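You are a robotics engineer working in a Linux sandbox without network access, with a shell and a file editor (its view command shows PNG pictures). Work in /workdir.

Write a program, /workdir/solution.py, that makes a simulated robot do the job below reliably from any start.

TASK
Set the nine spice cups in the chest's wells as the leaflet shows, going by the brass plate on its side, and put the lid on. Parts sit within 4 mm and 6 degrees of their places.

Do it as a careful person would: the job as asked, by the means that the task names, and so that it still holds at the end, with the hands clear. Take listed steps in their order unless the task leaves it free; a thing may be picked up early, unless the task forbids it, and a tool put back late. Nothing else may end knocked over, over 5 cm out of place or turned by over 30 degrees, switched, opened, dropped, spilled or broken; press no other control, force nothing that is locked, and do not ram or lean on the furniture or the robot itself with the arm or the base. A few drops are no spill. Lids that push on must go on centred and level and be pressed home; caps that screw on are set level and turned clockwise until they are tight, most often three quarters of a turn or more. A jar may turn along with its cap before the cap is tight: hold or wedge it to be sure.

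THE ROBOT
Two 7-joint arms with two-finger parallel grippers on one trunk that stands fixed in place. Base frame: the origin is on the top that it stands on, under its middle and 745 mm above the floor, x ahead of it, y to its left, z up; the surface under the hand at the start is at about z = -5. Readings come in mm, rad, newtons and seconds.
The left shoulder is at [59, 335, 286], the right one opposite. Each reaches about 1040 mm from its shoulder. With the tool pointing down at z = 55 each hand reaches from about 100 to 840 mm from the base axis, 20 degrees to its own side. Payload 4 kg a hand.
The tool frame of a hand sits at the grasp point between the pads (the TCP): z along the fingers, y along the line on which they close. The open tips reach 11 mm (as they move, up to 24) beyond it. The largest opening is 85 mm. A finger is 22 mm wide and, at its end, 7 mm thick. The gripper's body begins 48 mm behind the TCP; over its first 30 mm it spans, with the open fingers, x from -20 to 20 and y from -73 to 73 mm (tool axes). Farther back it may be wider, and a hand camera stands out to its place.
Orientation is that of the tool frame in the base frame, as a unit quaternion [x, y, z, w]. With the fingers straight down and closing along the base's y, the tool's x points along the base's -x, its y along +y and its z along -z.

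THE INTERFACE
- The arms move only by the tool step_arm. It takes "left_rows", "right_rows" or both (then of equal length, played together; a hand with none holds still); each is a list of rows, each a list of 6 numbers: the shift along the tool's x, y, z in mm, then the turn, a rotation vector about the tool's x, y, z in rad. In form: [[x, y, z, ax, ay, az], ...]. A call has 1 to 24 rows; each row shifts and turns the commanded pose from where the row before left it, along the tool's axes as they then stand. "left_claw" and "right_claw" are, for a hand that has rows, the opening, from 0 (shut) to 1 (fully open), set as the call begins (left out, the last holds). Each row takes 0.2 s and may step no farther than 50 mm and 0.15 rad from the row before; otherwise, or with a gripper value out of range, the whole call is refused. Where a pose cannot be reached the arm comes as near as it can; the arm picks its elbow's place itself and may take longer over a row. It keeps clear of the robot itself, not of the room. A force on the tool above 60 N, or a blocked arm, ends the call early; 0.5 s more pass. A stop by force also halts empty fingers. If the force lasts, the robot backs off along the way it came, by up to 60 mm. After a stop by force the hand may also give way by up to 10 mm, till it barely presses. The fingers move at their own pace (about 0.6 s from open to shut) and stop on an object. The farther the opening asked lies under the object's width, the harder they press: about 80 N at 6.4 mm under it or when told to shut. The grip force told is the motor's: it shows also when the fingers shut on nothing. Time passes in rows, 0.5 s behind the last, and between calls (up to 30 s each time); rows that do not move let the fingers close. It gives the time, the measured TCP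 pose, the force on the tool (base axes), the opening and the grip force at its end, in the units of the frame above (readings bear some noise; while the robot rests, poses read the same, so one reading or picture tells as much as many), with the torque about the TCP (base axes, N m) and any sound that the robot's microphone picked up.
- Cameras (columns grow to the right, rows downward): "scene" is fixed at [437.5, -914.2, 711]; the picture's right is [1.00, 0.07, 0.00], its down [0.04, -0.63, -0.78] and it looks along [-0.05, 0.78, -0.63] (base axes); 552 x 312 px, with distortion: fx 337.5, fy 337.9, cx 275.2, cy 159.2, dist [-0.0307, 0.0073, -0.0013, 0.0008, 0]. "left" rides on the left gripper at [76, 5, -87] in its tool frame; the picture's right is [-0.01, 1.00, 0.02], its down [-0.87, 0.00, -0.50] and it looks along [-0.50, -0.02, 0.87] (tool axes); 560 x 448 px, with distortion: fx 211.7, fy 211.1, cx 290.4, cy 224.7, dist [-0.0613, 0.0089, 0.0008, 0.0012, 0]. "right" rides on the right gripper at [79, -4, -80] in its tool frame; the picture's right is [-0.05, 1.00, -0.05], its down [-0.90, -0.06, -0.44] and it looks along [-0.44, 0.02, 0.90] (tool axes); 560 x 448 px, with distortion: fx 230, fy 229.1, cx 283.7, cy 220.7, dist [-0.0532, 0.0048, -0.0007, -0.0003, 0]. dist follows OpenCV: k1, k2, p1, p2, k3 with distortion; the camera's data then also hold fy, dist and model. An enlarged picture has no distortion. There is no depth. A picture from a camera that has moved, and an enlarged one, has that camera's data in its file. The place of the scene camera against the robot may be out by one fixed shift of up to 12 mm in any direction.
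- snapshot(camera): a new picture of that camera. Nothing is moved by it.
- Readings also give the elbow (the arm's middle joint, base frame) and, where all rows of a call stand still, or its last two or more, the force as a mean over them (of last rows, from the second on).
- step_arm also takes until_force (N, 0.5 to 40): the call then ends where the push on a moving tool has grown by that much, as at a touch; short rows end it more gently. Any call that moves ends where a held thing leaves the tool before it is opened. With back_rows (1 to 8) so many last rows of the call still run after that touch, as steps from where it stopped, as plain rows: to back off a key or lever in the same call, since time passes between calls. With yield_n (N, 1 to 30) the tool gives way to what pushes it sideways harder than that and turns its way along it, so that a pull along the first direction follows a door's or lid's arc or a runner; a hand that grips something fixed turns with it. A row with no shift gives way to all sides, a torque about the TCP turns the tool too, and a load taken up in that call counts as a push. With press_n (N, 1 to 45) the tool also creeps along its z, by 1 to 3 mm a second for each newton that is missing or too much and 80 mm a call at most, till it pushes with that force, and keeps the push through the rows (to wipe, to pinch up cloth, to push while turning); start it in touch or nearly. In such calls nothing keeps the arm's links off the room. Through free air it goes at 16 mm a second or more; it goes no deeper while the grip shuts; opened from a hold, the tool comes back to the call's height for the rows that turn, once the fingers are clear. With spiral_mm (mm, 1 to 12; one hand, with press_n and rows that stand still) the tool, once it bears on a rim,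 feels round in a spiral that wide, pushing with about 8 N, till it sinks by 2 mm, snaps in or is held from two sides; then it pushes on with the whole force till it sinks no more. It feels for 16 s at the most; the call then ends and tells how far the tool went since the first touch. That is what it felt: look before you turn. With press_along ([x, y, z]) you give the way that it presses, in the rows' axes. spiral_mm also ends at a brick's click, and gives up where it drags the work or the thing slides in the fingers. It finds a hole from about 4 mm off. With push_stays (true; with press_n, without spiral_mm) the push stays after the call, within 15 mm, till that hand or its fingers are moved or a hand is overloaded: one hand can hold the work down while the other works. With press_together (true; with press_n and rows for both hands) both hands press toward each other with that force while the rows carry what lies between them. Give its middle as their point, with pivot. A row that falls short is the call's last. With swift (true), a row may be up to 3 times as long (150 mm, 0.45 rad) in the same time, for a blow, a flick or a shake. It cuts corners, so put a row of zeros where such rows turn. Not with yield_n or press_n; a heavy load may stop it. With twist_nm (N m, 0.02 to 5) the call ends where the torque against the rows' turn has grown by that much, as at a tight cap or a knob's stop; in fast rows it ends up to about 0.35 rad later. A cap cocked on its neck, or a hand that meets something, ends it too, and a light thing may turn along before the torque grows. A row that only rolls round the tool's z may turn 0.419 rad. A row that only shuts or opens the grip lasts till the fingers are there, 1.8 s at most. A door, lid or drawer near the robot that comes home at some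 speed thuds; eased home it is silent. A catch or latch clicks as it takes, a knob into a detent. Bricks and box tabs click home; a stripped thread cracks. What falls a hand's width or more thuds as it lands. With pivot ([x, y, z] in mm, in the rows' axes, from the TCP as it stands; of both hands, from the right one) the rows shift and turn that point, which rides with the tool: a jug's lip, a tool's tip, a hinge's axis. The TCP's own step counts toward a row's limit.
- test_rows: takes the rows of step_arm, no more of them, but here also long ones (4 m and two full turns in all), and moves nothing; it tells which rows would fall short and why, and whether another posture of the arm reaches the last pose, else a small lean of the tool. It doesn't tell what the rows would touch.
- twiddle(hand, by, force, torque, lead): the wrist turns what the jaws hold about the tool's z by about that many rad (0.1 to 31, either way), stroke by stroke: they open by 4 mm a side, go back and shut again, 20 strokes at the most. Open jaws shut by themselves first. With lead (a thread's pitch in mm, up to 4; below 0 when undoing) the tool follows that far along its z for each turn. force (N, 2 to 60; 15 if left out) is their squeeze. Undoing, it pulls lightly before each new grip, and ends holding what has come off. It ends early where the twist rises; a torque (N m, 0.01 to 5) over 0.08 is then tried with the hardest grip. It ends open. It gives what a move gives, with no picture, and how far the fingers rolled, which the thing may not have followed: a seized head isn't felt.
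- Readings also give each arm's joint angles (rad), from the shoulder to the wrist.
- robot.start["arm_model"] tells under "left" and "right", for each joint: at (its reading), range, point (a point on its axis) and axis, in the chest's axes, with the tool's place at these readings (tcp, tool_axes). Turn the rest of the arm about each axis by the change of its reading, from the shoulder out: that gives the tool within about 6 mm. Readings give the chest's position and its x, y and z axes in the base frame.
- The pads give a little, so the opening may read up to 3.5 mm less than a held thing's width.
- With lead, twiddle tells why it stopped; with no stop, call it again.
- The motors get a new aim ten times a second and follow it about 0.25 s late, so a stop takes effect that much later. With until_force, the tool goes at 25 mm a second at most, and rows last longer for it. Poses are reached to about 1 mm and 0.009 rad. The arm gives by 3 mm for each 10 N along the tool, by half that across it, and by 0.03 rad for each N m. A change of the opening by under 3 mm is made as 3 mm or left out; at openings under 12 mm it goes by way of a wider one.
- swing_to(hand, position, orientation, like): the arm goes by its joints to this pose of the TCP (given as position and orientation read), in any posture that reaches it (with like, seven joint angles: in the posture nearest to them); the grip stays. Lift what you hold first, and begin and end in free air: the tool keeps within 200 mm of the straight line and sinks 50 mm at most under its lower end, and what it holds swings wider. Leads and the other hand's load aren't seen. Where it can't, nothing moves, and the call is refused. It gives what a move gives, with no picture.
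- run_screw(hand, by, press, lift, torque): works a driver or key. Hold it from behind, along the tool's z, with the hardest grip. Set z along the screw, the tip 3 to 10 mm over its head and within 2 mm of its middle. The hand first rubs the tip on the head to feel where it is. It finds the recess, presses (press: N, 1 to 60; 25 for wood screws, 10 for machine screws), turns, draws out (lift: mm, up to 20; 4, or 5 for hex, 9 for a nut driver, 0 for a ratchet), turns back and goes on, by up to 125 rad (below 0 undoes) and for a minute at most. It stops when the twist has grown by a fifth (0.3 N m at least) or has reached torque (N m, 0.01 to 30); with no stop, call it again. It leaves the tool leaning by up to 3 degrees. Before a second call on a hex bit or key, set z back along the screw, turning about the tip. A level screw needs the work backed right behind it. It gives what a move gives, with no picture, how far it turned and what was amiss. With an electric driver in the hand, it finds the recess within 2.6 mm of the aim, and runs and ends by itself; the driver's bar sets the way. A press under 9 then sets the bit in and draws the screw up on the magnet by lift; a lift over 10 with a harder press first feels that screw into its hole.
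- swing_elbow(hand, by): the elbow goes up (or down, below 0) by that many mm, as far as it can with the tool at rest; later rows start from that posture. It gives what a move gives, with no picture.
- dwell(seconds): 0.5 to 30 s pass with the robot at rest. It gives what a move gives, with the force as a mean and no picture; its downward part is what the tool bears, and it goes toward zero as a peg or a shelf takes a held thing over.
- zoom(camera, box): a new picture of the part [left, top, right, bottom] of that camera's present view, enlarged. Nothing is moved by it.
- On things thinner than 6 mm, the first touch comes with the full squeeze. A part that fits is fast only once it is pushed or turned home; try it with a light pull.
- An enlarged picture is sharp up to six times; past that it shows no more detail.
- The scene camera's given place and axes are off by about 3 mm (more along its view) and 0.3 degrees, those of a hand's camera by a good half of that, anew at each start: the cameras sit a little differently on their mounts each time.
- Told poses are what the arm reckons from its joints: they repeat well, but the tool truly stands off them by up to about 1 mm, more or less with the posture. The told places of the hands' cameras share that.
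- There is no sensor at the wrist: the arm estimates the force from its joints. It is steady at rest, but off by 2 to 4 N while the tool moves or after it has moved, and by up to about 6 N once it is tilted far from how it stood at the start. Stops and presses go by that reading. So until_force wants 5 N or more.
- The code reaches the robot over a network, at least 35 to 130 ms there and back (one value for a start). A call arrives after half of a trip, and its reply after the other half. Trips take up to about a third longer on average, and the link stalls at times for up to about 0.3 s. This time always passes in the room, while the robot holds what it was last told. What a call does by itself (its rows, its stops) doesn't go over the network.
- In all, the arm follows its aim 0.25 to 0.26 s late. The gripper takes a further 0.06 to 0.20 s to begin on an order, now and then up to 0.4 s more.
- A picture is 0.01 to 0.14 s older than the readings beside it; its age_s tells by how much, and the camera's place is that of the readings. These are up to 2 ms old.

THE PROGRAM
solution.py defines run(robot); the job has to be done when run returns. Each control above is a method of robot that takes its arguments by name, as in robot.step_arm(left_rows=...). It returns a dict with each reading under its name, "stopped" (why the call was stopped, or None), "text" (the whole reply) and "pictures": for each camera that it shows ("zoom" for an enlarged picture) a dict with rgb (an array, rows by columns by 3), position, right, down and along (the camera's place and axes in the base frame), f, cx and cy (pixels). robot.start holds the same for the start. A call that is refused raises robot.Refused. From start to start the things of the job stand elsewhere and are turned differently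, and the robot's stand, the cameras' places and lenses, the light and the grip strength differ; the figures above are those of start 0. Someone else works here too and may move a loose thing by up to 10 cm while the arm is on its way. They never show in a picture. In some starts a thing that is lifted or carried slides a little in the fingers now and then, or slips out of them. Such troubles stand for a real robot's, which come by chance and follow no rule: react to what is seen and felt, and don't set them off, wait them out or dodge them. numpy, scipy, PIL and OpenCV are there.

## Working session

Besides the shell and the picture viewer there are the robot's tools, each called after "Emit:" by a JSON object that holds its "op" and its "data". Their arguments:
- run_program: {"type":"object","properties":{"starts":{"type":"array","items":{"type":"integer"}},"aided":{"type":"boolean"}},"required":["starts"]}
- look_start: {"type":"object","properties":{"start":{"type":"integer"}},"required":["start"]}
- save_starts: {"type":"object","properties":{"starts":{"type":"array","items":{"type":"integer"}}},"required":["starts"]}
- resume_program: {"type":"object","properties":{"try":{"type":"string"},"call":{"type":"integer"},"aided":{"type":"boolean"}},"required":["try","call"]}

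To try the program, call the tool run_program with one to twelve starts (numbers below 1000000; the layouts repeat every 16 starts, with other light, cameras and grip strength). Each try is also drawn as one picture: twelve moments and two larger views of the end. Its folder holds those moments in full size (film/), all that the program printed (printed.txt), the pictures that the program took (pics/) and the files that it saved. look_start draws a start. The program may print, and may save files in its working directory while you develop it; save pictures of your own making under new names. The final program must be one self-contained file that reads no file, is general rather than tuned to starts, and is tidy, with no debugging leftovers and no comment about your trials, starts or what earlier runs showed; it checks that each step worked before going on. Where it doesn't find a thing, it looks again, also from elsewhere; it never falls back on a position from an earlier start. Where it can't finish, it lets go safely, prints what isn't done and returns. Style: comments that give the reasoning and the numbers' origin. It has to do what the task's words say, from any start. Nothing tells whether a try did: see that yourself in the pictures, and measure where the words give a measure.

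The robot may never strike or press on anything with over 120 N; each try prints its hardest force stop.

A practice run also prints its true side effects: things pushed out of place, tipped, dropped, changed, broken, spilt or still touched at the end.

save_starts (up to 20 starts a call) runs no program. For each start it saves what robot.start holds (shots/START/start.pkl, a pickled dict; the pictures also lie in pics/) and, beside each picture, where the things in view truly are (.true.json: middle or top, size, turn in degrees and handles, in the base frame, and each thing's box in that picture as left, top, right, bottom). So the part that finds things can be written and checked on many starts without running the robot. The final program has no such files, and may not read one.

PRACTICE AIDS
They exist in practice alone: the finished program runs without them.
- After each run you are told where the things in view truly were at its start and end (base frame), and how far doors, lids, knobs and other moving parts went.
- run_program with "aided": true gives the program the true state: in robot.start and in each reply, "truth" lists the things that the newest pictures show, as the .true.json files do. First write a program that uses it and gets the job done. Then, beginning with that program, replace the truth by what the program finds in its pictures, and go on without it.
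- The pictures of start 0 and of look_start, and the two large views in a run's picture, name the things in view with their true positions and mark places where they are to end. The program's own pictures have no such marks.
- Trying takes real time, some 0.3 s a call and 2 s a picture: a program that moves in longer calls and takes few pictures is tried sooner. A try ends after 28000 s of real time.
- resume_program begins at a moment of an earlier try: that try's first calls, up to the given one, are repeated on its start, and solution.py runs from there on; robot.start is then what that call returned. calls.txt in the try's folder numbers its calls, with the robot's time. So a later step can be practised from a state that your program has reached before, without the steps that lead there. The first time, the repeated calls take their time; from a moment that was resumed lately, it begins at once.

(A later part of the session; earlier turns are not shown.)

```bash
cd /workdir && cat src/d_find.py src/e_arm.py
```

```text
# ---------------------------------------------------------------------------------- coarse searches

def level_map(area, z, cell):
    """A level raster of points between the area's two corners; x runs down the rows."""
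    return stack(np.arange(*area[:, 0], cell)[:, None], np.arange(*area[:, 1], cell), z)


def around(place, half):
    return place[:2] + np.array([[-half], [half]])


def fuse(views, points, feature, unseen):
    """The mean of a feature over the views that show each point."""
    total, count = 1e-3 * unseen, 1e-3
    for view in views:
        at = view.project(points)
        shown = sample(view.mask, at)
        total, count = total + shown * feature(sample(view.rgb, at)), count + shown
    return (total / count).astype(np.float32)


def best_of(found):
    return max(found, key=lambda entry: entry[1])


def woodiness(rgb):
    return np.clip(redness(rgb) / 0.1 - 0.7, 0, 1)


def seek_square(views, area, table, scales, hollow):
    """The best wooden square (chest) or hollow square (lid) with bare table round it, and its score (up to 1)."""
    cell = 4.0
    points = level_map(area, table + LID_TOP / 2, cell)
    wood = fuse(views, points, woodiness, 0.35)
    offsets = level_map(around(np.zeros(2), 58 * cell) + [[0], [1]], 0, cell)
    found = []
    for yaw, scale in itertools.product(np.radians(np.arange(0, 90, 3)), scales):
        out = abs(offsets @ turn(yaw * UP)).max(-1) / scale
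        # The sides of these things smear their outline in a slanting view, hence the gaps between the zones.
        if hollow:
            zones = (abs(out - 101) < 10, 1), (abs(out - 50) < 28, -1), (abs(out - 133) < 9, -1)
        else:
            zones = (out < HALF_SIDE, 1), (abs(out - 122) < 11, -1)
        kernel = sum(sign * zone / zone.sum() for zone, sign in zones)
        score = cv2.filter2D(wood, -1, kernel, borderType=cv2.BORDER_REPLICATE)
        found.append((Frame.upright(points.reshape(-1, 3)[score.argmax()], table, yaw, scale), score.max()))
    return best_of(found)


def edge_angles(rgb):
    """The direction across the edge at each cell, as a complex number of doubled angle: either side may be the brighter."""
    along_x, along_y = np.gradient(cv2.GaussianBlur(np.log(rgb + 25), (0, 0), 0.7), axis=(0, 1))
    doubled = (along_x + 1j * along_y) ** 2
    return doubled.sum(-1) / (abs(doubled).sum(-1) + 0.04 ** 2)    # steps of under 4 % count little


def peaks(score, width):
    """The indices of the peaks that top a window this many cells wide, the highest first."""
    found = np.argwhere((score == maximum_filter(score, int(width))) & (score > 0.2))
    return tuple(found[np.argsort(-score[tuple(found.T)])].T)


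def seek_rings(views, area, z, radius):
    """The middles of level rings at this height, with their scores, the clearest first."""
    cell = 2.0
    points = level_map(area, z, cell)
    offsets = level_map(around(np.zeros(2), 18 * cell) + [[0], [1]], 0, cell)
    ring = np.exp(-0.5 * ((norm(offsets) - radius) / 1.3) ** 2)
    kernel = ring / ring.sum() * np.exp(2j * bearing(offsets))

    def roundness(rgb):
        angles = edge_angles(rgb)
        return cv2.filter2D(angles.real, -1, kernel.real) + cv2.filter2D(angles.imag, -1, kernel.imag)

    score = fuse(views, points, roundness, 0)
    best = peaks(score, 2.2 * radius / cell)
    return points[best], score[best]


def seek_fallen(views, place, half, scale):
    """Likely frames of cups in any attitude round a place on the table, up to the height of one cup on another."""
    cell, rim = 3.0, 12    # a cup reaches 12 cells from its middle
    space = np.stack([level_map(around(place, half + rim * cell), place[2] + cell * k, cell) for k in range(7 - rim, 26 + rim)])
    angles = [np.array([edge_angles(view.colour(level)) * view.shows(level) for level in space], np.complex64) for view in views]
    middles = space[rim:-rim, rim:-rim, rim:-rim]
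    best, attitude = np.zeros(middles.shape[:3]), np.zeros(middles.shape)
    for lean in np.radians(np.arange(0, 91, 15)):
        for way in circle(int(23.5 * np.sin(lean)) + 1):
            cup, score = cup_frame(np.zeros(3), turn(lean * way), scale), 0
            for view, seen in zip(views, angles):
                eye = view.camera.origin - place
                outline = cup_outline(cup.local(eye), bare=True)[::2]
                tangents = outline[:, 3:6] @ cup.axes.T
                wanted = np.exp(-2j * bearing(tangents - eye * tangents[:, 2:] / eye[2])) / -len(outline) / len(views)
                shifted = np.lib.stride_tricks.sliding_window_view(seen, best.shape)
                for (x, y, z), angle in zip(np.rint(cup.base(outline[:, :3]) / cell).astype(int) + rim, wanted.tolist()):
                    score += (shifted[z, x, y] * angle).real
            attitude[score > best] = lean * way
            best = np.maximum(best, score)
    found = peaks(best, 5)
    seek_fallen.scores = best[found]
    return [cup_frame(middle, turn(vector), scale) for middle, vector in zip(middles[found], attitude[found])]


def sheet_frame(foot, yaw, width):
    """A leaflet whose reader faces `yaw`: x to its right, y up its face, z out of it."""
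    right, rise = np.cross(heading(yaw), UP), heading(yaw) * np.cos(SHEET_SLOPE) + UP * np.sin(SHEET_SLOPE)
    return Frame(foot, np.column_stack([right, rise, np.cross(right, rise)]), width)


def print_pattern(columns):
    """A raster of places on the leaflet, and how dark its print is there."""
    step = 1 / columns
    places = level_map(np.array([[-0.5 + step / 2, step / 2], [0.5, SHEET_HEIGHT - step / 2]]), 0, step)
    ink = sum(dark * np.clip(([wide, high] - abs(places[..., :2] - [u, v])) / 0.03 + 0.5, 0, 1).prod(-1)
              for u, v, wide, high, dark in PRINT)
    return places, ink.astype(np.float32)


def inkiness(rgb):
    """Dark or coloured, as print is and as paper is not, even in shadow."""
    channels = np.moveaxis(rgb, -1, 0).copy()
    low, high = channels.min(0), channels.max(0)
    return np.clip(1 - low / WHITE, 0, 1) + (high - low) / (high + 20)


def seek_leaflet(views, table):
    """Tries leaning planes that face the robot for the leaflet's print; gives its frame and the correlation."""
    cell, found = 10.0, []
    strip = level_map(np.array([[-800, 0], [800, 350]]) + cell / 2, 0, cell)
    patterns = {width: print_pattern(round(width / cell))[1] for width in (380, 420, 460)}    # about A3
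    for yaw, distance in itertools.product(np.radians(np.arange(-48, 49, 8)), np.arange(280, 800, 20)):
        plane = sheet_frame(distance * heading(yaw) + table * UP, yaw, 1)
        ink = fuse(views, plane.base(strip), inkiness, 0.5)
        for width, pattern in patterns.items():
            score = cv2.matchTemplate(ink[:, :pattern.shape[1]], pattern, cv2.TM_CCOEFF_NORMED)
            foot = plane.base([-800 + cell * score.argmax() + width / 2, 0, 0])
            found.append((sheet_frame(foot, yaw, width), score.max()))
    return fit_leaflet(views, best_of(found)[0], table)


def fit_leaflet(views, guess, table):
    places, pattern = print_pattern(60)

    def sheet(step):
        foot = [*guess.origin[:2] + 10 * step[:2], table]
        return sheet_frame(foot, bearing(guess.axes[:, 1]) + 0.05 * step[2], guess.scale + 15 * step[3])

    def mismatch(step):
        ink = fuse(views, sheet(step).base(places), inkiness, 0.5)
        return -cv2.matchTemplate(ink, pattern, cv2.TM_CCOEFF_NORMED).item()

    best = minimize(mismatch, np.zeros(4), method="Nelder-Mead",
                    options={"initial_simplex": np.eye(5, 4, -1), "xatol": 0.05, "fatol": 1e-3})
    return sheet(best.x), -best.fun


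# ---------------------------------------------------------------------------------- colours

def brassiness(views, chest):
    """For each quarter turn of the chest, how much yellower the middle of its -y side is than the rest of that side."""
    def yellow(rgb):
        return np.log(rgb + 8) @ [-1, 2, -1]

    scores = np.zeros((4, len(views)))
    for quarter, (column, view) in itertools.product(range(4), enumerate(views)):
        side = chest.stepped([0, 0, 0, 0, 0, quarter * np.pi / 2])
        # The plate is some 40 mm long. Its upper edge shows from above, its face only from outside.
        facing = side.local(view.camera.origin)[1] < -HALF_SIDE - 40
        for y, z in [(1 - HALF_SIDE, LEDGE)] + [(-HALF_SIDE, LEDGE * 0.7)] * int(facing):
            strips = [side.base(stack(x, y, z)) for x in (np.arange(-16, 17), np.r_[-60:-28, 28:60])]
            if all(view.shows(strip).all() for strip in strips):
                plate, wood = (yellow(view.colour(strip).mean(0)) for strip in strips)
                scores[quarter, column] = max(scores[quarter, column], plate - wood)
    return np.sort(scores)[:, -2:].mean(1)


def spice_colour(view, cup):
    """The colour of what shows through the middle of a cup's mouth, against the table round it."""
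    spice = view.brightest(cup.base(np.concatenate([r * circle(20) for r in (4, 8, 12)]) + (CUP_FILL + 7) * UP))
    table = view.brightest(cup.base(np.concatenate([r * circle(40) for r in (42, 50)])))
    return spice / table


def plan_colours(view, sheet):
    """The nine colours in the leaflet's view from above, against the paper, and how well that drawing was found."""
    u, v, half = PLAN[:3]
    guess = Frame(sheet.base([u, v, 0]), sheet.axes, sheet.scale * half / HALF_SIDE)
    plan, share = fit([view], lambda eye: wood_outline(eye, 0), guess, [8, 8, 0, 0.02, 0.02, 0.04, 0.05], (10, 4, 2))
    paper = view.brightest(plan.base(square(HALF_SIDE + 12, 0, 10)[0]))
    # The lid's knob is drawn over the middle cup, so the colours are taken from a ring outside it.
    spots = view.colour(plan.base(WELLS[:, None] + (KNOB_RADIUS + CUP_RADIUS) / 2 * circle(24)))
    return np.median(spots, 1) / paper, share


def shades(colours):
    """Colours as lightness, red against green and yellow against blue; lightness counts less, for the shadows."""
    return np.log(np.add(colours, 0.08)) @ np.array([[0.2, 0.2, 0.2], [1, -1, 0], [0.4, 0.4, -0.8]]).T


def pair_colours(drawn, real):
    """For each drawn colour the index of the real one. Print is paler, so each set is taken against its own spread."""
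    drawn, real = ((each - each.mean(0)) / each.std(0) for each in (shades(drawn), shades(real)))
    return linear_sum_assignment(norm(drawn[:, None] - real) ** 2)[1]


# ---------------------------------------------------------------------------------- the arms

class Arm:
    """One arm and its camera: what it can reach, and moves that are checked against the readings."""

    def __init__(self, robot, name, readings):
        self.robot, self.name, self.readings = robot, name, readings
        self.side = 1 if name == "left" else -1
        model = robot.start["arm_model"][name]
        joints = np.vstack([model["point"], model["tcp"]]) + robot.start["chest position"]
        self.shoulder = np.r_[joints[0, :2], joints[1, 2]]
        self.upper, self.fore, self.hand = norm(np.diff(joints[1::2], axis=0))
        self.eye = self.tool.local(robot.start["pictures"][name]["position"])
        self.mount = np.zeros(6)
        self.rest = None       # the pose in which it waits while the other arm works
        self.held = None

    def read(self, key):
        return np.array(self.readings[f"{self.name}_{key}"])

    @property
    def tool(self):
        return Frame(self.read("position"), Rotation.from_quat(self.read("orientation")).as_matrix())

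    @property
    def pose(self):
        tool = self.tool
        return self.unwound(np.r_[tool.origin, tool.yaw, np.arctan2(-tool.axes[2, 0], -tool.axes[2, 2])])

    @property
    def load(self):
        """Balls round the fingers and round what they hold."""
        hull = self.tool.local(np.concatenate(self.held.bodies())[::4]) if self.held else np.zeros((0, 3))
        return np.concatenate([FINGERS, stack(*hull.T, 8)])

    def to_wrist(self, pose):
        return pose[..., :3] - self.hand * tool_axes(pose)[..., 2] - self.shoulder

    def unwound(self, pose):
        """The same pose, with the yaw that needs no full turn of the last joint."""
        roll = pose[..., 3] - bearing(self.to_wrist(pose)) - np.pi
        return pose + stack(0, 0, 0, wrap(roll) - roll, 0)

    def polar(self, outward, distance, z, roll, tilt):
        """A pose by its bearing (toward the arm's own side) and distance from the shoulder."""
        way = self.side * outward
        return stack(self.shoulder[0] + distance * np.cos(way), self.shoulder[1] + distance * np.sin(way), z,
                     way + np.pi + roll, tilt)

    def posture(self, pose):
        """With the elbow up: its bend, the wrist's bend, the last joint's roll and the elbow's place."""
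        wrist = self.to_wrist(pose)
        way, far = bearing(wrist), norm(wrist)
        bend = np.arccos(np.clip((far ** 2 - self.upper ** 2 - self.fore ** 2) / (2 * self.upper * self.fore), -1, 1))
        rise = np.arcsin(wrist[..., 2] / far) + np.arctan2(self.fore * np.sin(bend), self.upper + self.fore * np.cos(bend))
        elbow = self.upper * (np.cos(rise)[..., None] * heading(way) + np.sin(rise)[..., None] * UP)
        flex = np.arccos(np.clip((unit(wrist - elbow) * tool_axes(pose)[..., 2]).sum(-1), -1, 1))
        return bend, flex, pose[..., 3] - way - np.pi, self.shoulder + elbow

    def slack(self, pose):
        """The least margin to a straight elbow and to the joints' stops (2.53, 2.04 and 3.05 in the arm's model)."""
        bend, flex, roll, _ = self.posture(pose)
        return np.min([2.49 - bend, (bend - 0.3) / 2, 2.0 - flex, (2.8 - abs(roll)) / 2], axis=0)

    def balls(self, pose):
        """Middles and radii of balls round the forearm, the wrist and hand, and the load."""
        own = np.concatenate([WRIST, self.load])
        elbow, wrist = self.posture(pose)[3], self.shoulder + self.to_wrist(pose)
        forearm = np.linspace(elbow, wrist, 4, endpoint=False, axis=-2)
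        return np.concatenate([forearm, on_tool(pose, own[:, :3])], -2), np.r_[[60] * 4, own[:, 3]]

    def send(self, control, **arguments):
        """Makes a call that moves the arm; it may end early only at a touch that it was asked to feel for."""
        before = self.tool
        try:
            reply = control(**arguments)
        except self.robot.Refused as refusal:
            raise Setback(f"the {self.name} arm refused a move: {refusal}") from refusal
        self.readings.update(reply)
        if self.held:
            self.held.frame = self.held.frame.carried(before, self.tool)
            if "left the tool" in reply["text"] or self.read("finger_force") < 2:
                self.held = None
                raise Setback("it slipped out of the fingers")
        if reply["stopped"] and not (reply["stopped"].count("as was asked") and "until_force" in arguments):
            raise Setback(f"the {self.name} arm was stopped: {reply['stopped']}")
        return reply

    def step(self, rows, **options):
        """Tells whether a touch ended the rows."""
        reply = self.send(self.robot.step_arm, **{f"{self.name}_rows": np.array(rows, float).tolist()}, **options)
        if "out of reach" in reply["text"]:
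            raise Setback(f"the {self.name} arm cannot reach so far")
        return bool(reply["stopped"])

    def play(self, frames, **options):
        """Steps the tool through the frames. Each call starts from the measured place, so errors don't add up."""
        for first in range(0, len(frames), 24):
            way = [self.tool, *frames[first:first + 24]]
            rows = [np.r_[a.local(b.origin), Rotation.from_matrix(a.axes.T @ b.axes).as_rotvec()]
                    for a, b in zip(way, way[1:])]
            if self.step(rows, **options):
                return True
        return False

    def move(self, stops, pace):
        """Goes through the poses by straight lines, at most `pace` mm a row."""
        poses = [self.pose]
        for stop in stops:
            change = stop - poses[-1]
            rows = int(max(norm(change[:3]) / pace, norm(change[3:]) / 0.125)) + 1
            poses.extend(np.linspace(poses[-1], stop, rows + 1)[1:])
        self.play([tool_frame(pose) for pose in poses[1:]])

    def glide(self, goal, pace=20, **options):
        """Goes straight to a nearby frame. Tells whether a touch stopped it."""
        tool = self.tool
        change = np.r_[tool.local(goal.origin), Rotation.from_matrix(tool.axes.T @ goal.axes).as_rotvec()]
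        rows = int(max(norm(change[:3]) / pace, norm(change[3:]) / 0.08)) + 1
        return self.play([tool.stepped(change * (row + 1) / rows) for row in range(rows)], **options)

    def rise(self, by, pace=20, **options):
        return self.glide(self.tool.lifted(by), pace, **options)

    def settle(self, goal, **options):
        """Glides to the frame, and once or twice more if it lands over 1 mm off."""
        for _ in range(3):
            if self.glide(goal, **options):
                raise Setback("something was in the way")
            if norm(self.tool.origin - goal.origin) < 1.2 and abs(self.tool.axes - goal.axes).max() < 0.007:
                return

    def swing(self, pose):
        """Goes to the pose by the joints, into the elbow-up posture that all plans assume."""
        bend, flex, roll, elbow = self.posture(pose)
        way, upper = bearing(self.to_wrist(pose)), elbow - self.shoulder
        like = [-self.side * way, np.arctan2(upper @ heading(way), upper[2]), 0, bend, 0, flex, -self.side * roll]
        self.send(self.robot.swing_to, hand=self.name, position=pose[:3].tolist(), like=np.array(like).tolist(),
                  orientation=Rotation.from_matrix(tool_axes(pose)).as_quat().tolist())

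    def lift_elbow(self):
        """The elbow sags sideways over long moves, which eats into the last joint's range."""
        if norm(self.read("elbow") - self.posture(self.pose)[3]) > 45:
            self.send(self.robot.swing_elbow, hand=self.name, by=80)

    def jaws(self, gap):
        self.step(np.zeros((1, 6)), **{f"{self.name}_claw": float(np.clip(gap / MAX_GAP, 0, 1))})

    def grasp(self, part):
        self.jaws(part.width - part.squeeze)
        if self.read("finger_force") < 5 or abs(self.read("finger_gap") - part.width) > 4.5:
            self.jaws(part.width + 12)
            raise Setback("the fingers did not close on it")
        self.held = part

    def release(self):
        part, self.held = self.held, None
        self.jaws(part.width + 8)

    def view(self, reply, camera):
        return View(reply["pictures"][camera], self.name, self.tool, self.read("finger_gap"), self.mount)

    def snapshot(self):
        """A picture without exposure and colour cast: most of what lies before the robot is the grey table."""
        view = self.view(self.robot.snapshot(camera=self.name), self.name)
        view.rgb *= WHITE / view.brightest(grid(np.arange(120, 560, 15), np.arange(-560, 660, 15), [0]))
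        return view

    def zoom(self, wide, points):
        """An enlargement round the points, with the colours of the wide view just taken."""
        left, top, right, bottom = box = wide.box(points)
        view = self.view(self.robot.zoom(camera=self.name, box=box), "zoom")
        view.rgb *= wide.rgb[top:bottom, left:right].mean((0, 1)) / view.rgb.mean((0, 1))
        return view
```

```bash
cd /workdir && cat src/f_bench.py src/g_survey.py
```

```text
# ---------------------------------------------------------------------------------- getting about

class Part:
    """A thing to be set. Each kind tells its outline, its hulls, how it is gripped and after what turn it fits again."""

    def __init__(self, frame):
        self.frame, self.seated = frame, False

    @property
    def width(self):
        return 2 * self.radius * self.frame.scale

    def bodies(self):
        return [self.frame.base(hull) for hull in self.hulls]

    def spread(self, shift, lean):
        """What a fit may change; the turn of a round thing cannot be seen."""
        return [shift, shift, shift, lean, lean, 0.05 * (self.symmetry > 1), 0]

    def seated_outline(self, eye):
        outline = self.outline(eye)
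        return outline[outline[:, 2] + self.seat[2] > CHEST_TOP]

    def target(self, chest):
        """Its frame when it is seated, turned no more than it has to be."""
        yaw = self.frame.yaw + wrap(chest.yaw - self.frame.yaw, self.symmetry)
        return Frame(chest.base(self.seat), turn(yaw * UP), chest.scale)


class Cup(Part):
    name, outline, symmetry = "cup", staticmethod(cup_outline), YAWS[1]
    hulls = [drum(CUP_RADIUS + 1, 0, CUP_HEIGHT)]
    # The pads must end above the chest's top when the cup is in; 5 mm of squeeze are about 35 N.
    radius, pads_above, squeeze = CUP_RADIUS, CHEST_TOP - WELL_FLOOR + 2.5, 5.0

    def __init__(self, frame, colour):
        super().__init__(frame)
        self.colour, self.seat = colour, None

    @property
    def rim(self):
        return self.frame.base(CUP_HEIGHT * UP)


class Lid(Part):
    name, outline, symmetry, seat = "lid", staticmethod(lid_outline), np.pi / 2, LEDGE * UP
    hulls = [grid((LID_INSIDE - 2, HALF_SIDE + 2), np.linspace(-1, 1, 5) * (HALF_SIDE + 2), (0, LID_TOP)) @ turn(yaw * UP)
             for yaw in np.arange(4) * np.pi / 2]
    # The brass knob takes the full grip, which the lid's weight needs.
    radius, pads_above, squeeze = KNOB_RADIUS, LID_TOP + 2, 8.0


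class Bench:
    """What is known of the table and the things on it, and how the arms get about among them."""

    def __init__(self, robot):
        readings = dict(robot.start)
        self.arms = [Arm(robot, name, readings) for name in HANDS]
        self.table, self.scale = -5.0, 1.0    # as the task tells it, until both are measured on the chest
        self.chest = self.lid = self.sheet = None
        self.cups = []

    def other(self, arm):
        return self.arms[arm is self.arms[0]]

    def room(self, arm, poses):
        """The arm's clearance from the leaflet and the robot, and that of its wrist over the cups."""
        middles, radii = arm.balls(poses)
        other = self.other(arm)
        posts = [*MAST, (*arm.shoulder[:2], 55, 350), (*other.shoulder[:2], 60, 750)]
        gaps = [np.hypot(np.maximum(norm(middles[..., :2] - [x, y]) - radius, 0), np.maximum(middles[..., 2] - top, 0))
                for x, y, radius, top in posts]
        gaps += [norm(middles - middle) - radius
                 for middle, radius in zip(*other.balls(other.pose if other.rest is None else other.rest))]
        if self.sheet:
            # All that is behind the leaflet's face counts as solid, for its stand.
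            outside = self.sheet.local(middles) - np.clip(self.sheet.local(middles), [-0.5, 0, -1], [0.5, SHEET_HEIGHT, 0])
            gaps.append(self.sheet.scale * norm(outside))
        gaps.append(middles[..., 2] - self.table - CUP_HEIGHT * self.scale)
        gaps[-1][..., -len(arm.load):] = np.inf
        return (np.min(gaps, 0) - radii).min(-1)

    def beyond(self, arm, poses):
        """How far the hand ventures where a wall may be: past the leaflet's top, or 100 mm outside all that stands here."""
        if not self.sheet:
            return np.zeros(poses.shape[:-1])
        corners = square(HALF_SIDE, 0, 2, 1)[0]
        known = [*(each.shoulder for each in self.arms), *(cup.rim for cup in self.cups), *self.chest.base(corners),
                 *self.lid.frame.base(corners), *self.sheet.base(grid([-0.5, 0.5], [0], [0]))]
        fence = ConvexHull(np.array(known)[:, :2]).equations - [0, 0, 100]
        away = unit(self.sheet.axes[:2, 1])
        fence = np.vstack([fence, [*away, -away @ self.sheet.base([0, SHEET_HEIGHT, 0])[:2]]])
        over = on_tool(poses, WRIST[:, :3])[..., :2] @ fence[:, :2].T + fence[:, 2] + WRIST[:, 3:]
        return np.maximum(over.max((-1, -2)), 0)

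    def strain(self, arm, poses, margin=3):
        """A cost for being near the joints' stops or near things; infinite where a pose will not do."""
        slack, room = arm.slack(poses), self.room(arm, poses)
        cost = 10 * np.maximum(0.25 - slack, 0) + 40 / np.maximum(room, 1) + self.beyond(arm, poses) / 15
        return np.where((slack > 0) & (room > margin), cost, np.inf)

    def route(self, arm, start, goal):
        """The stops of the shortest way, straight or by one detour, that keeps 30 mm clear or as clear as its ends."""
        ends = np.array([start, goal])
        least_room, least_slack = min(30, *self.room(arm, ends) - 1), min(0.05, *arm.slack(ends) - 0.01)
        farthest = self.beyond(arm, ends).max() + 10

        def faults(way):
            return (np.maximum(least_room - self.room(arm, way), 0) + 400 * np.maximum(least_slack - arm.slack(way), 0)
                    + np.maximum(self.beyond(arm, way) - farthest, 0) / 4).max(-1)

        if faults(np.linspace(start, goal, 30)) == 0:
            return [goal]
        aside = np.arange(-280, 281, 56)
        detours = grid(aside, aside, (0, 60, 150), (0, 0.5, 1))
        vias = start + detours[:, 3:] * (goal - start)
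        vias[:, :3] = np.r_[ends[:, :2].mean(0), ends[:, 2].max()] + detours[:, :3]
        fault = np.maximum(*(faults(np.linspace(end, vias, 14, axis=1)) for end in ends))
        best = np.argmin(50 * fault + norm(vias[:, None, :3] - ends[:, :3]).sum(1) + detours[:, 2])
        if fault[best] > max(least_room / 2, 5):
            raise Setback(f"there is no clear way for the {arm.name} arm")
        return [vias[best], goal]

    def travel(self, arm, goal):
        """Takes the hand to a pose above the things, once the other arm is out of the way."""
        other = self.other(arm)
        if other.rest is not None and norm(other.pose - other.rest) > 15:
            other.move(self.route(other, other.pose, other.rest), 40)
        arm.move(self.route(arm, arm.pose, goal), 24 if arm.held else 40)
        arm.lift_elbow()
        if norm(arm.pose - goal) > 20:
            raise Setback(f"the {arm.name} hand did not arrive")

    def choose_rests(self):
        """Gives each arm a place to wait, folded up and away from the chest, and takes it there."""
        for arm in self.arms:
            poses = arm.polar(*grid(np.radians(np.arange(-30, 81, 10)), (290, 340), (200, 300), (-1.5, 0, 1.5), [0]).T)
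            cost = (self.strain(arm, poses, 20) + np.maximum(450 - norm(poses[:, :2] - self.chest.origin[:2]), 0) / 50
                    + 0.1 * abs(poses[:, 3] - arm.pose[3]))
            self.travel(arm, poses[cost.argmin()])
            arm.rest = poses[cost.argmin()]

    def look(self, arms, target, distance, tilt=-0.2, yaw=None):
        """Brings the best placed of the arms to see the target, as near to the wished pose as it can: arm and view."""
        # 12 degrees in from the tool's z lies halfway between the picture's upper edge and the fingers.
        sight = np.array([-np.sin(0.21), 0, np.cos(0.21)])
        yaws, tilts, stretch = grid(YAWS[::2], np.arange(-0.8, 0.71, 0.15), (1, 1.2, 1.45)).T
        axes = tool_axes(stack(0, 0, 0, yaws, tilts))
        places = target - distance * stretch[:, None] * (axes @ sight)
        options = []
        for arm in arms:
            poses = arm.unwound(np.column_stack([places - axes @ arm.eye, yaws, tilts]))
            turned = 0.2 * abs(poses[:, 3] - arm.pose[3]) if yaw is None else 1.5 * wrap(yaws - yaw) ** 2
            cost = self.strain(arm, poses, 25) + 8 * (tilts - tilt) ** 2 + turned + 3 * (stretch - 1)
            cost[poses[:, 2] < self.table + 115] = np.inf    # the fingertips stay over the lid's knob, even on the chest
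            options.append((cost.min() + norm(poses[cost.argmin(), :3] - arm.tool.origin) / 400, arm, poses[cost.argmin()]))
        cost, arm, pose = min(options, key=lambda option: option[0])
        if np.isinf(cost):
            raise Setback("no camera can get a view of it")
        self.travel(arm, pose)
        return arm, arm.snapshot()


# ---------------------------------------------------------------------------------- finding the things

class Survey(Bench):
    """Finds the things, and finds them again."""

    def __init__(self, robot):
        super().__init__(robot)
        self.overviews, self.lookouts = [], list(LOOKOUTS)
        # The last joints start near one of their stops; the first lookout is on that same side.
        self.senses = [-arm.side * np.sign(arm.read("joint angles")[6]) for arm in self.arms]

    def look_round(self, sought):
        """Adds a picture from each hand at its next lookout."""
        if not self.lookouts:
            raise Setback(f"{sought} could not be found")
        outward, distance, roll, tilt = self.lookouts.pop(0)
        for arm, sense in sorted(zip(self.arms, self.senses), key=lambda pair: abs(pair[0].tool.origin[1])):
            pose = arm.polar(outward, distance, LOOKOUT_HEIGHT, sense * roll, tilt)
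            if self.overviews:
                self.travel(arm, pose)
                self.overviews.append(arm.snapshot())
            else:
                arm.swing(pose)
        self.overviews = self.overviews or [arm.snapshot() for arm in self.arms]

    def set_mount(self, arm, mount):
        arm.mount = mount
        for view in self.overviews:
            if view.hand == arm.name:
                view.remount(mount)

    def place_camera(self, arm):
        """Finds where the camera truly sits on the hand from where it sees the pads. Tells whether that worked."""
        views = [view.unmasked() for view in self.overviews if view.hand == arm.name]
        tool = Frame(np.zeros(3), np.eye(3))
        for view in views:
            view.camera = view.told.carried(view.tool, tool)
        spread = [3, 3, 3, 0, 0, 0, 0]
        pads, share = best_of(fit(views, pad_outline, fit([view], pad_outline, tool, spread, (5, 2))[0], spread, (2, 1))
                              for view in views)
        note('pads', pads.origin, share)
        self.set_mount(arm, np.r_[-pads.origin, 0, 0, 0])
        return share > 0.65

    def find_large_things(self):
        for arm in self.arms:
            arm.rise(LOOKOUT_HEIGHT - arm.tool.origin[2], 40, **{f"{arm.name}_claw": 1.0})
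        self.look_round("")
        while not self.sheet:
            self.look_round("the chest, its lid or the leaflet")
            if not all([self.place_camera(arm) for arm in self.arms]):
                continue
            (chest, chest_score), (lid, lid_score) = (
                seek_square(self.overviews, REACH, self.table, (0.92, 1, 1.08), hollow) for hollow in (False, True))
            sheet, sheet_score = seek_leaflet(self.overviews, self.table)
            note('coarse', chest_score, lid_score, sheet_score)
            if chest_score > 0.55 and lid_score > 0.35 and sheet_score > 0.55:
                self.chest, self.lid, self.sheet = chest, Lid(lid), sheet

    def measure_chest(self):
        """Measures the chest, its size, the table's height and one camera's turn together, and finds the brass plate.

        The camera's error turns and leans with the hand while the chest stays, so the hand looks from three sides.
        """
        for arm in sorted(self.arms, key=lambda arm: norm(arm.shoulder - self.chest.origin)):
            onward, middle = -np.sign(arm.posture(arm.pose)[2] + 1e-3), bearing(self.chest.origin - arm.shoulder) + np.pi
            views = []
            for distance, tilt, roll in ((320, 0.2, -2.0), (260, -0.55, 0), (260, 0.1, 2.0)):
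                _, wide = self.look([arm], self.chest.base(CHEST_TOP * UP), distance, tilt, middle + onward * roll)
                views.append(arm.zoom(wide, self.chest.base(square(HALF_SIDE + 8, LEDGE, 2, 1)[0])))
            self.chest, _ = seek_square(views, around(self.chest.origin, 200), self.table, np.arange(0.88, 1.13, 0.04), False)
            spread = [5, 5, 5, 0, 0, 0.05, 0.04]
            chest, _ = best_of(fit(views, chest_outline, self.chest.stepped([0] * 6 + [growth]), spread, (8, 4, 2))
                               for growth in (-0.04, 0, 0.04))
            chest, share = fit(views, chest_outline, chest, spread, (3, 1.5, 1), calibrate=True)
            brass = brassiness(views, chest)
            note('chest', chest, chest.scale, share, brass, views[0].mount)
            if share > 0.7 and brass.max() > 0.05 + 2 * np.sort(brass)[-2]:
                self.chest = chest.stepped([0, 0, 0, 0, 0, brass.argmax() * np.pi / 2])
                self.table, self.scale = chest.origin[2], chest.scale
                self.set_mount(arm, views[0].mount)
                self.sheet, _ = fit_leaflet(self.overviews, self.sheet, self.table)
                return
        raise Setback("the chest's wells and brass plate could not be made out")

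    def read_leaflet(self):
        """The colours that the leaflet shows for the nine wells."""
        u, v, half = PLAN[:3]
        corners = self.sheet.base(square(1.3 * half, 0, 2, 1)[0] + [u, v, 0])
        for distance, tilt in ((300, 0.3), (260, -0.2), (340, -0.6)):
            arm, wide = self.look(self.arms, corners.mean(0), distance, tilt, bearing(self.sheet.axes[:, 1]) + np.pi * (tilt < 0))
            colours, share = plan_colours(arm.zoom(wide, corners), self.sheet)
            note('plan', share)
            if share > 0.8 and wide.shows(corners).all():
                return colours
        raise Setback("the leaflet could not be read")

    def rims(self, views, area):
        """Where the views show rings like the rim of a cup on the open table, the clearest first, with their scores."""
        rims, scores = seek_rings(views, area, self.table + CUP_HEIGHT * self.scale, (CUP_RADIUS - 0.4) * self.scale)
        free = np.all([abs(thing.local(rims)[:, :2]).max(1) > HALF_SIDE for thing in (self.chest, self.lid.frame)], 0)
        for x, y, *_ in (MAST[0], *(arm.shoulder for arm in self.arms)):
            free &= norm(rims[:, :2] - [x, y]) > 65
        return rims[free], scores[free]

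    def fit_standing_cup(self, view, ring):
        """The cup that shows this ring, be it the rim or, on the same line of sight, the edge of the spice."""
        sight = (ring - view.camera.origin) / (view.camera.origin - ring)[2]
        return best_of(fit([view], cup_outline, Frame.upright(ring + sight * lower * self.scale, self.table, 0, self.scale),
                           [4, 4, 1.5, 0, 0, 0, 0], (3, 1.5)) for lower in (0, CUP_HEIGHT - CUP_FILL))

    def inspect(self, arm, wide, rim):
        """The cup whose rim seems to be here, if an enlargement bears that out."""
        view = arm.zoom(wide, rim + self.scale * drum(55, -CUP_HEIGHT, -20))
        rings = [ring for ring in self.rims([view], around(rim, 70))[0] if norm(ring - rim) < 20]
        frame, share = best_of(self.fit_standing_cup(view, ring) for ring in (rim, *rings))
        note('inspect', rim, frame.origin, share)
        return Cup(frame, spice_colour(view, frame)) if share > 0.56 else None

    def find_cups(self):
        tried = [np.full(3, np.inf)]
        while True:
            rims = [rim for rim in self.rims(self.overviews, REACH)[0] if norm(np.array(tried) - rim).min() > 4
                    and all(norm(cup.rim - rim) > 1.5 * CUP_RADIUS for cup in self.cups)]
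            rims = rims[:len(WELLS) - len(self.cups)]
            while rims:
                # The wall hides the spice unless the cup is seen steeply; one view serves those within 30 degrees.
                first = max(rims, key=lambda rim: rim[1])
                group = [rim for rim in rims if norm(rim - first) < 230]
                arm, wide = self.look(self.arms, (np.min(group, 0) + np.max(group, 0)) / 2, 330)
                steep = [rim is first or (wide.shows(rim + 50 * circle(8)).all()
                                          and unit(wide.camera.origin - rim)[2] > np.cos(np.radians(30))) for rim in rims]
                for rim in itertools.compress(rims, steep):
                    tried.append(rim)
                    self.cups += filter(None, [self.inspect(arm, wide, rim)])
                rims = [rim for rim, done in zip(rims, steep) if not done]
            if len(self.cups) == len(WELLS):
                return
            self.look_round(f"{len(WELLS) - len(self.cups)} of the cups")

    def survey(self):
        self.find_large_things()
        self.choose_rests()
        self.measure_chest()
        plan = self.read_leaflet()
        self.find_cups()
        self.cups = [self.cups[index] for index in pair_colours(plan, [cup.colour for cup in self.cups])]
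        for cup, well in zip(self.cups, WELLS):
            cup.seat = well + WELL_FLOOR * UP
        self.plan = plan; compare(self)
```

```bash
cd /workdir && cat src/h_job.py
```

```text
# ---------------------------------------------------------------------------------- setting the parts

class Job(Survey):
    @property
    def lift(self):
        """The height over the table at which parts are carried."""
        return (WELL_FLOOR + CUP_HEIGHT) * self.scale + HEADROOM

    def finger_room(self, part, poses, gap):
        """How near the fingers come to other things on their way straight down to the poses."""
        walls = [cup.frame.base(drum(CUP_RADIUS, 0, CUP_HEIGHT)) for cup in self.cups if cup is not part]
        walls += [frame.base(square(HALF_SIDE, top, 30, 1)[0])
                  for frame, top in ((self.chest, CHEST_TOP), (self.lid.frame, LID_TOP))]
        walls = np.concatenate(walls)
        tips = on_tool(poses, np.array([[side, 0, tip_reach(gap)] for side in (11, -11)]))
        off = walls - tips.mean(-2, keepdims=True)
        ahead = heading(poses[..., 3, None])
        # A finger is 22 mm wide and 8 mm thick; a leaning one overhangs its tip.
        outside = stack(abs((off * ahead).sum(-1)) - 11 - 12 * abs(poses[..., 4:]),
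                        abs((off * np.cross(UP, ahead)).sum(-1)) - gap / 2 - 8)
        return np.where(walls[:, 2] > tips[..., 2].min(-1, keepdims=True) - 1, norm(np.maximum(outside, 0)), 30).min(-1)

    def grips(self, arm, part, frame, spare):
        """The poses, by tilt and yaw, that hold the part at this frame, and their costs with the jaws `spare` mm open."""
        poses = stack(0, 0, 0, frame.yaw + YAWS, TILTS[:, None])
        # The part's axis passes the pads 7 mm from their ends; their lower corner stays at the height allowed.
        drop = 7 * np.cos(poses[..., 4:]) + 11 * abs(np.sin(poses[..., 4:]))
        poses[..., :3] = frame.base(part.pads_above * UP) + drop * UP - (tip_reach(part.width) - 7) * tool_axes(poses)[..., 2]
        poses = arm.unwound(poses)
        room = self.finger_room(part, poses, part.width + spare)
        cost = np.maximum(self.strain(arm, poses), self.strain(arm, raised(poses, self.lift)))
        return poses, np.where(room > 2, cost + 20 / np.clip(room, 1, 30) + 4 * abs(poses[..., 4]), np.inf)

    def plan_move(self, part):
        """The arm for this part, with its poses for taking it and for setting it."""
        options = []
        for arm in self.arms:
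            picks, pick_cost = self.grips(arm, part, part.frame, 16)
            places, place_cost = self.grips(arm, part, part.target(self.chest), 8)
            turning = abs(picks[:, :, None, 3] - arm.pose[3]) + abs(picks[:, :, None, 3] - places[:, None, :, 3])
            cost = pick_cost[:, :, None] + place_cost[:, None] + 0.3 * turning
            cost[:, abs(wrap(YAWS[:, None] - YAWS, part.symmetry)) > 0.01] = np.inf
            tilt, first, second = np.unravel_index(cost.argmin(), cost.shape)
            options.append((cost.min(), arm, picks[tilt, first], places[tilt, second]))
        cost, *plan = min(options, key=lambda option: option[0])
        note('plan', [o[0] for o in options], plan[0].name, plan[1], plan[2])
        if np.isinf(cost):
            raise Setback("neither hand can take it and set it")
        return plan

    def close_up(self, arm, *bodies):
        wide = arm.snapshot()
        return wide, arm.zoom(wide, np.concatenate(bodies)[:, None] + 10 * circle(4))

    def fetch(self, arm, part, pick):
        """Takes the part, after a last look from just above it."""
        self.travel(arm, raised(pick, self.lift))
        arm.jaws(part.width + 16)
        _, view = self.close_up(arm, *part.bodies())
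        frame, share = fit([view], part.outline, part.frame, part.spread(4, 0), (6, 3, 1.5))
        note('hover', frame, frame.origin - part.frame.origin, share); check(part, frame)
        if share < 0.6 or norm(frame.origin - part.frame.origin) > 8:
            raise Setback("it is no longer where it stood")
        # The two arms disagree on heights by a few mm; what counts now is where this one sees the table.
        if abs(frame.origin[2] - self.table) < 4:
            self.chest = self.chest.lifted(frame.origin[2] - self.chest.origin[2])
        grip, part.frame = tool_frame(pick).carried(part.frame, frame), frame
        arm.glide(grip.lifted(36))
        arm.settle(grip, until_force=TOUCH)
        arm.grasp(part)

    def measure(self, arm, part):
        """Measures the held part and the chest in the same pictures. Gives the tool's frame that seats the part."""
        views = self.close_up(arm, *part.bodies(), *map(part.target(self.chest).base, part.hulls))
        frame, share = best_of(fit(views[1:], part.outline, part.frame.lifted(slide), part.spread(3, 0.04), (5, 2.5, 1.2))
                               for slide in (0, -7, -14, 7))
        note('part', frame, frame.origin - part.frame.origin, share); check(part, frame)
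        if share < 0.55:
            raise Setback("it could not be made out between the fingers")
        part.frame = frame
        chest, share = self.fit_chest([view.without(part.bodies()) for view in views], self.chest)
        if share < 0.45:
            raise Setback("the chest is no longer where it stood")
        self.chest = chest
        return arm.tool.carried(frame, part.target(chest))

    def fit_chest(self, views, guess):
        filled = [k for k, cup in enumerate(self.cups) if cup.seated]
        chest, share = fit(views, lambda eye: chest_outline(eye, filled), guess, [4, 4, 0, 0, 0, 0.03, 0], (6, 3, 1.5))
        note('chest', chest, chest.origin - self.chest.origin, share); check('chest', chest)
        return chest, share

    def insert(self, arm, part):
        """Lowers the held part into its seat, measuring from above the cups and again from just over the chest."""
        depth = (CHEST_TOP - part.seat[2]) * self.scale
        home = self.measure(arm, part)
        arm.glide(home.lifted(arm.tool.origin[2] - home.origin[2]))
        arm.settle(home.lifted(depth + 8), until_force=TOUCH)
        for _ in range(4):
            home = self.measure(arm, part)
            arm.settle(home.lifted(depth + 4))
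            arm.glide(home.lifted(-2), 3, until_force=TOUCH)
            note('depth', arm.tool.origin - home.origin)
            # Past the middle of the way in it can no longer be caught on an edge.
            if arm.tool.origin[2] < home.origin[2] + 0.4 * depth:
                return
            arm.rise(home.origin[2] + depth + 8 - arm.tool.origin[2])
        raise Setback("it would not go in")

    def let_go(self, arm, part, height):
        """Opens the jaws and makes sure, before the hand leaves, that the part stays behind in its seat."""
        arm.release()
        for _ in range(3):
            # A cup that has slid down the pads can catch on one by its rim; sinking to the height of the grip frees it.
            slide = arm.tool.origin[2] - part.target(self.chest).origin[2] - height
            if slide > 2:
                arm.rise(-slide, until_force=TOUCH)
            arm.rise(10)
            wide, view = self.close_up(arm, *part.bodies())
            chest, _ = self.fit_chest([wide.without(part.bodies())], self.chest)
            target = part.target(chest)
            frame, share = fit([view], part.seated_outline, target, part.spread(2, 0.02 * (part is self.lid)), (4, 2, 1.2))
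            miss = max(norm(frame.base(hull) - target.base(hull)).max() for hull in part.hulls)
            note('seated', frame, frame.origin - target.origin, miss, share); check(part, frame)
            if share > 0.5 and miss < 4:
                self.chest, part.frame, part.seated = chest, target, True
                arm.rise(self.lift - 15)
                return
        raise Setback("it does not sit right")

    def move_part(self, part):
        arm, pick, place = self.plan_move(part)
        self.fetch(arm, part, pick)
        grip, height = arm.tool, arm.tool.origin[2] - part.frame.origin[2]
        try:
            arm.rise(self.lift)
            self.travel(arm, raised(place, self.lift - part.seat[2] * self.scale))
            self.insert(arm, part)
        except Setback:
            if arm.held:    # it goes back to where it stood
                arm.rise(self.table + self.lift - part.frame.origin[2])
                self.travel(arm, raised(pick, self.lift))
                arm.glide(grip, 4, until_force=TOUCH)
                arm.release()
            raise
        self.let_go(arm, part, height)

    def set_part(self, part):
        for _ in range(6):
            try:
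                self.move_part(part)
                return
            except Setback as setback:
                print(f"The {part.name} is not set yet: {setback}.")
                note('SETBACK', str(setback))
                self.clear_hands()
                self.look_again(part)
        raise Setback(f"the {part.name} could not be set")

    def clear_hands(self):
        for arm in self.arms:
            if arm.tool.origin[2] < self.table + 120:
                arm.rise(self.table + 130 - arm.tool.origin[2])

    def look_again(self, part):
        if part is self.lid:
            return self.measure_lid()
        arm, wide = self.look(self.arms, part.frame.origin, 330)
        rims = [rim for rim in self.rims([wide], around(part.frame.origin, 170))[0]
                if all(norm(cup.rim - rim) > 1.5 * CUP_RADIUS for cup in self.cups if cup is not part)]
        for rim in rims[:3]:
            cup = self.inspect(arm, wide, rim)
            if cup:
                part.frame = cup.frame
                return
        raise Setback("the cup could not be found again")

    def measure_lid(self):
        arm, wide = self.look(self.arms, self.lid.frame.origin, 330)
        lid, _ = seek_square([wide], around(self.lid.frame.origin, 260), self.table, [self.scale], True)
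        view = arm.zoom(wide, lid.base(square(HALF_SIDE + 15, LID_TOP, 2, 1)[0]))
        frame, share = fit([view], lid_outline, lid, [6, 6, 1.5, 0, 0, 0.06, 0], (10, 4, 2))
        note('lid', frame, share); check(self.lid, frame)
        if share < 0.6:
            raise Setback("the lid could not be made out")
        self.lid.frame = frame

    def work(self):
        self.survey()
        for cup in self.cups:
            self.set_part(cup)
        self.measure_lid()
        self.set_part(self.lid)
        for arm in self.arms:
            self.travel(arm, arm.rest)


def run(robot):
    job = Job(robot)
    globals()['_job'] = job
    try:
        job.work()
        print("The nine cups are in their wells and the lid is on.")
    except Setback as setback:
        print(f"Not finished: {setback}.")
```

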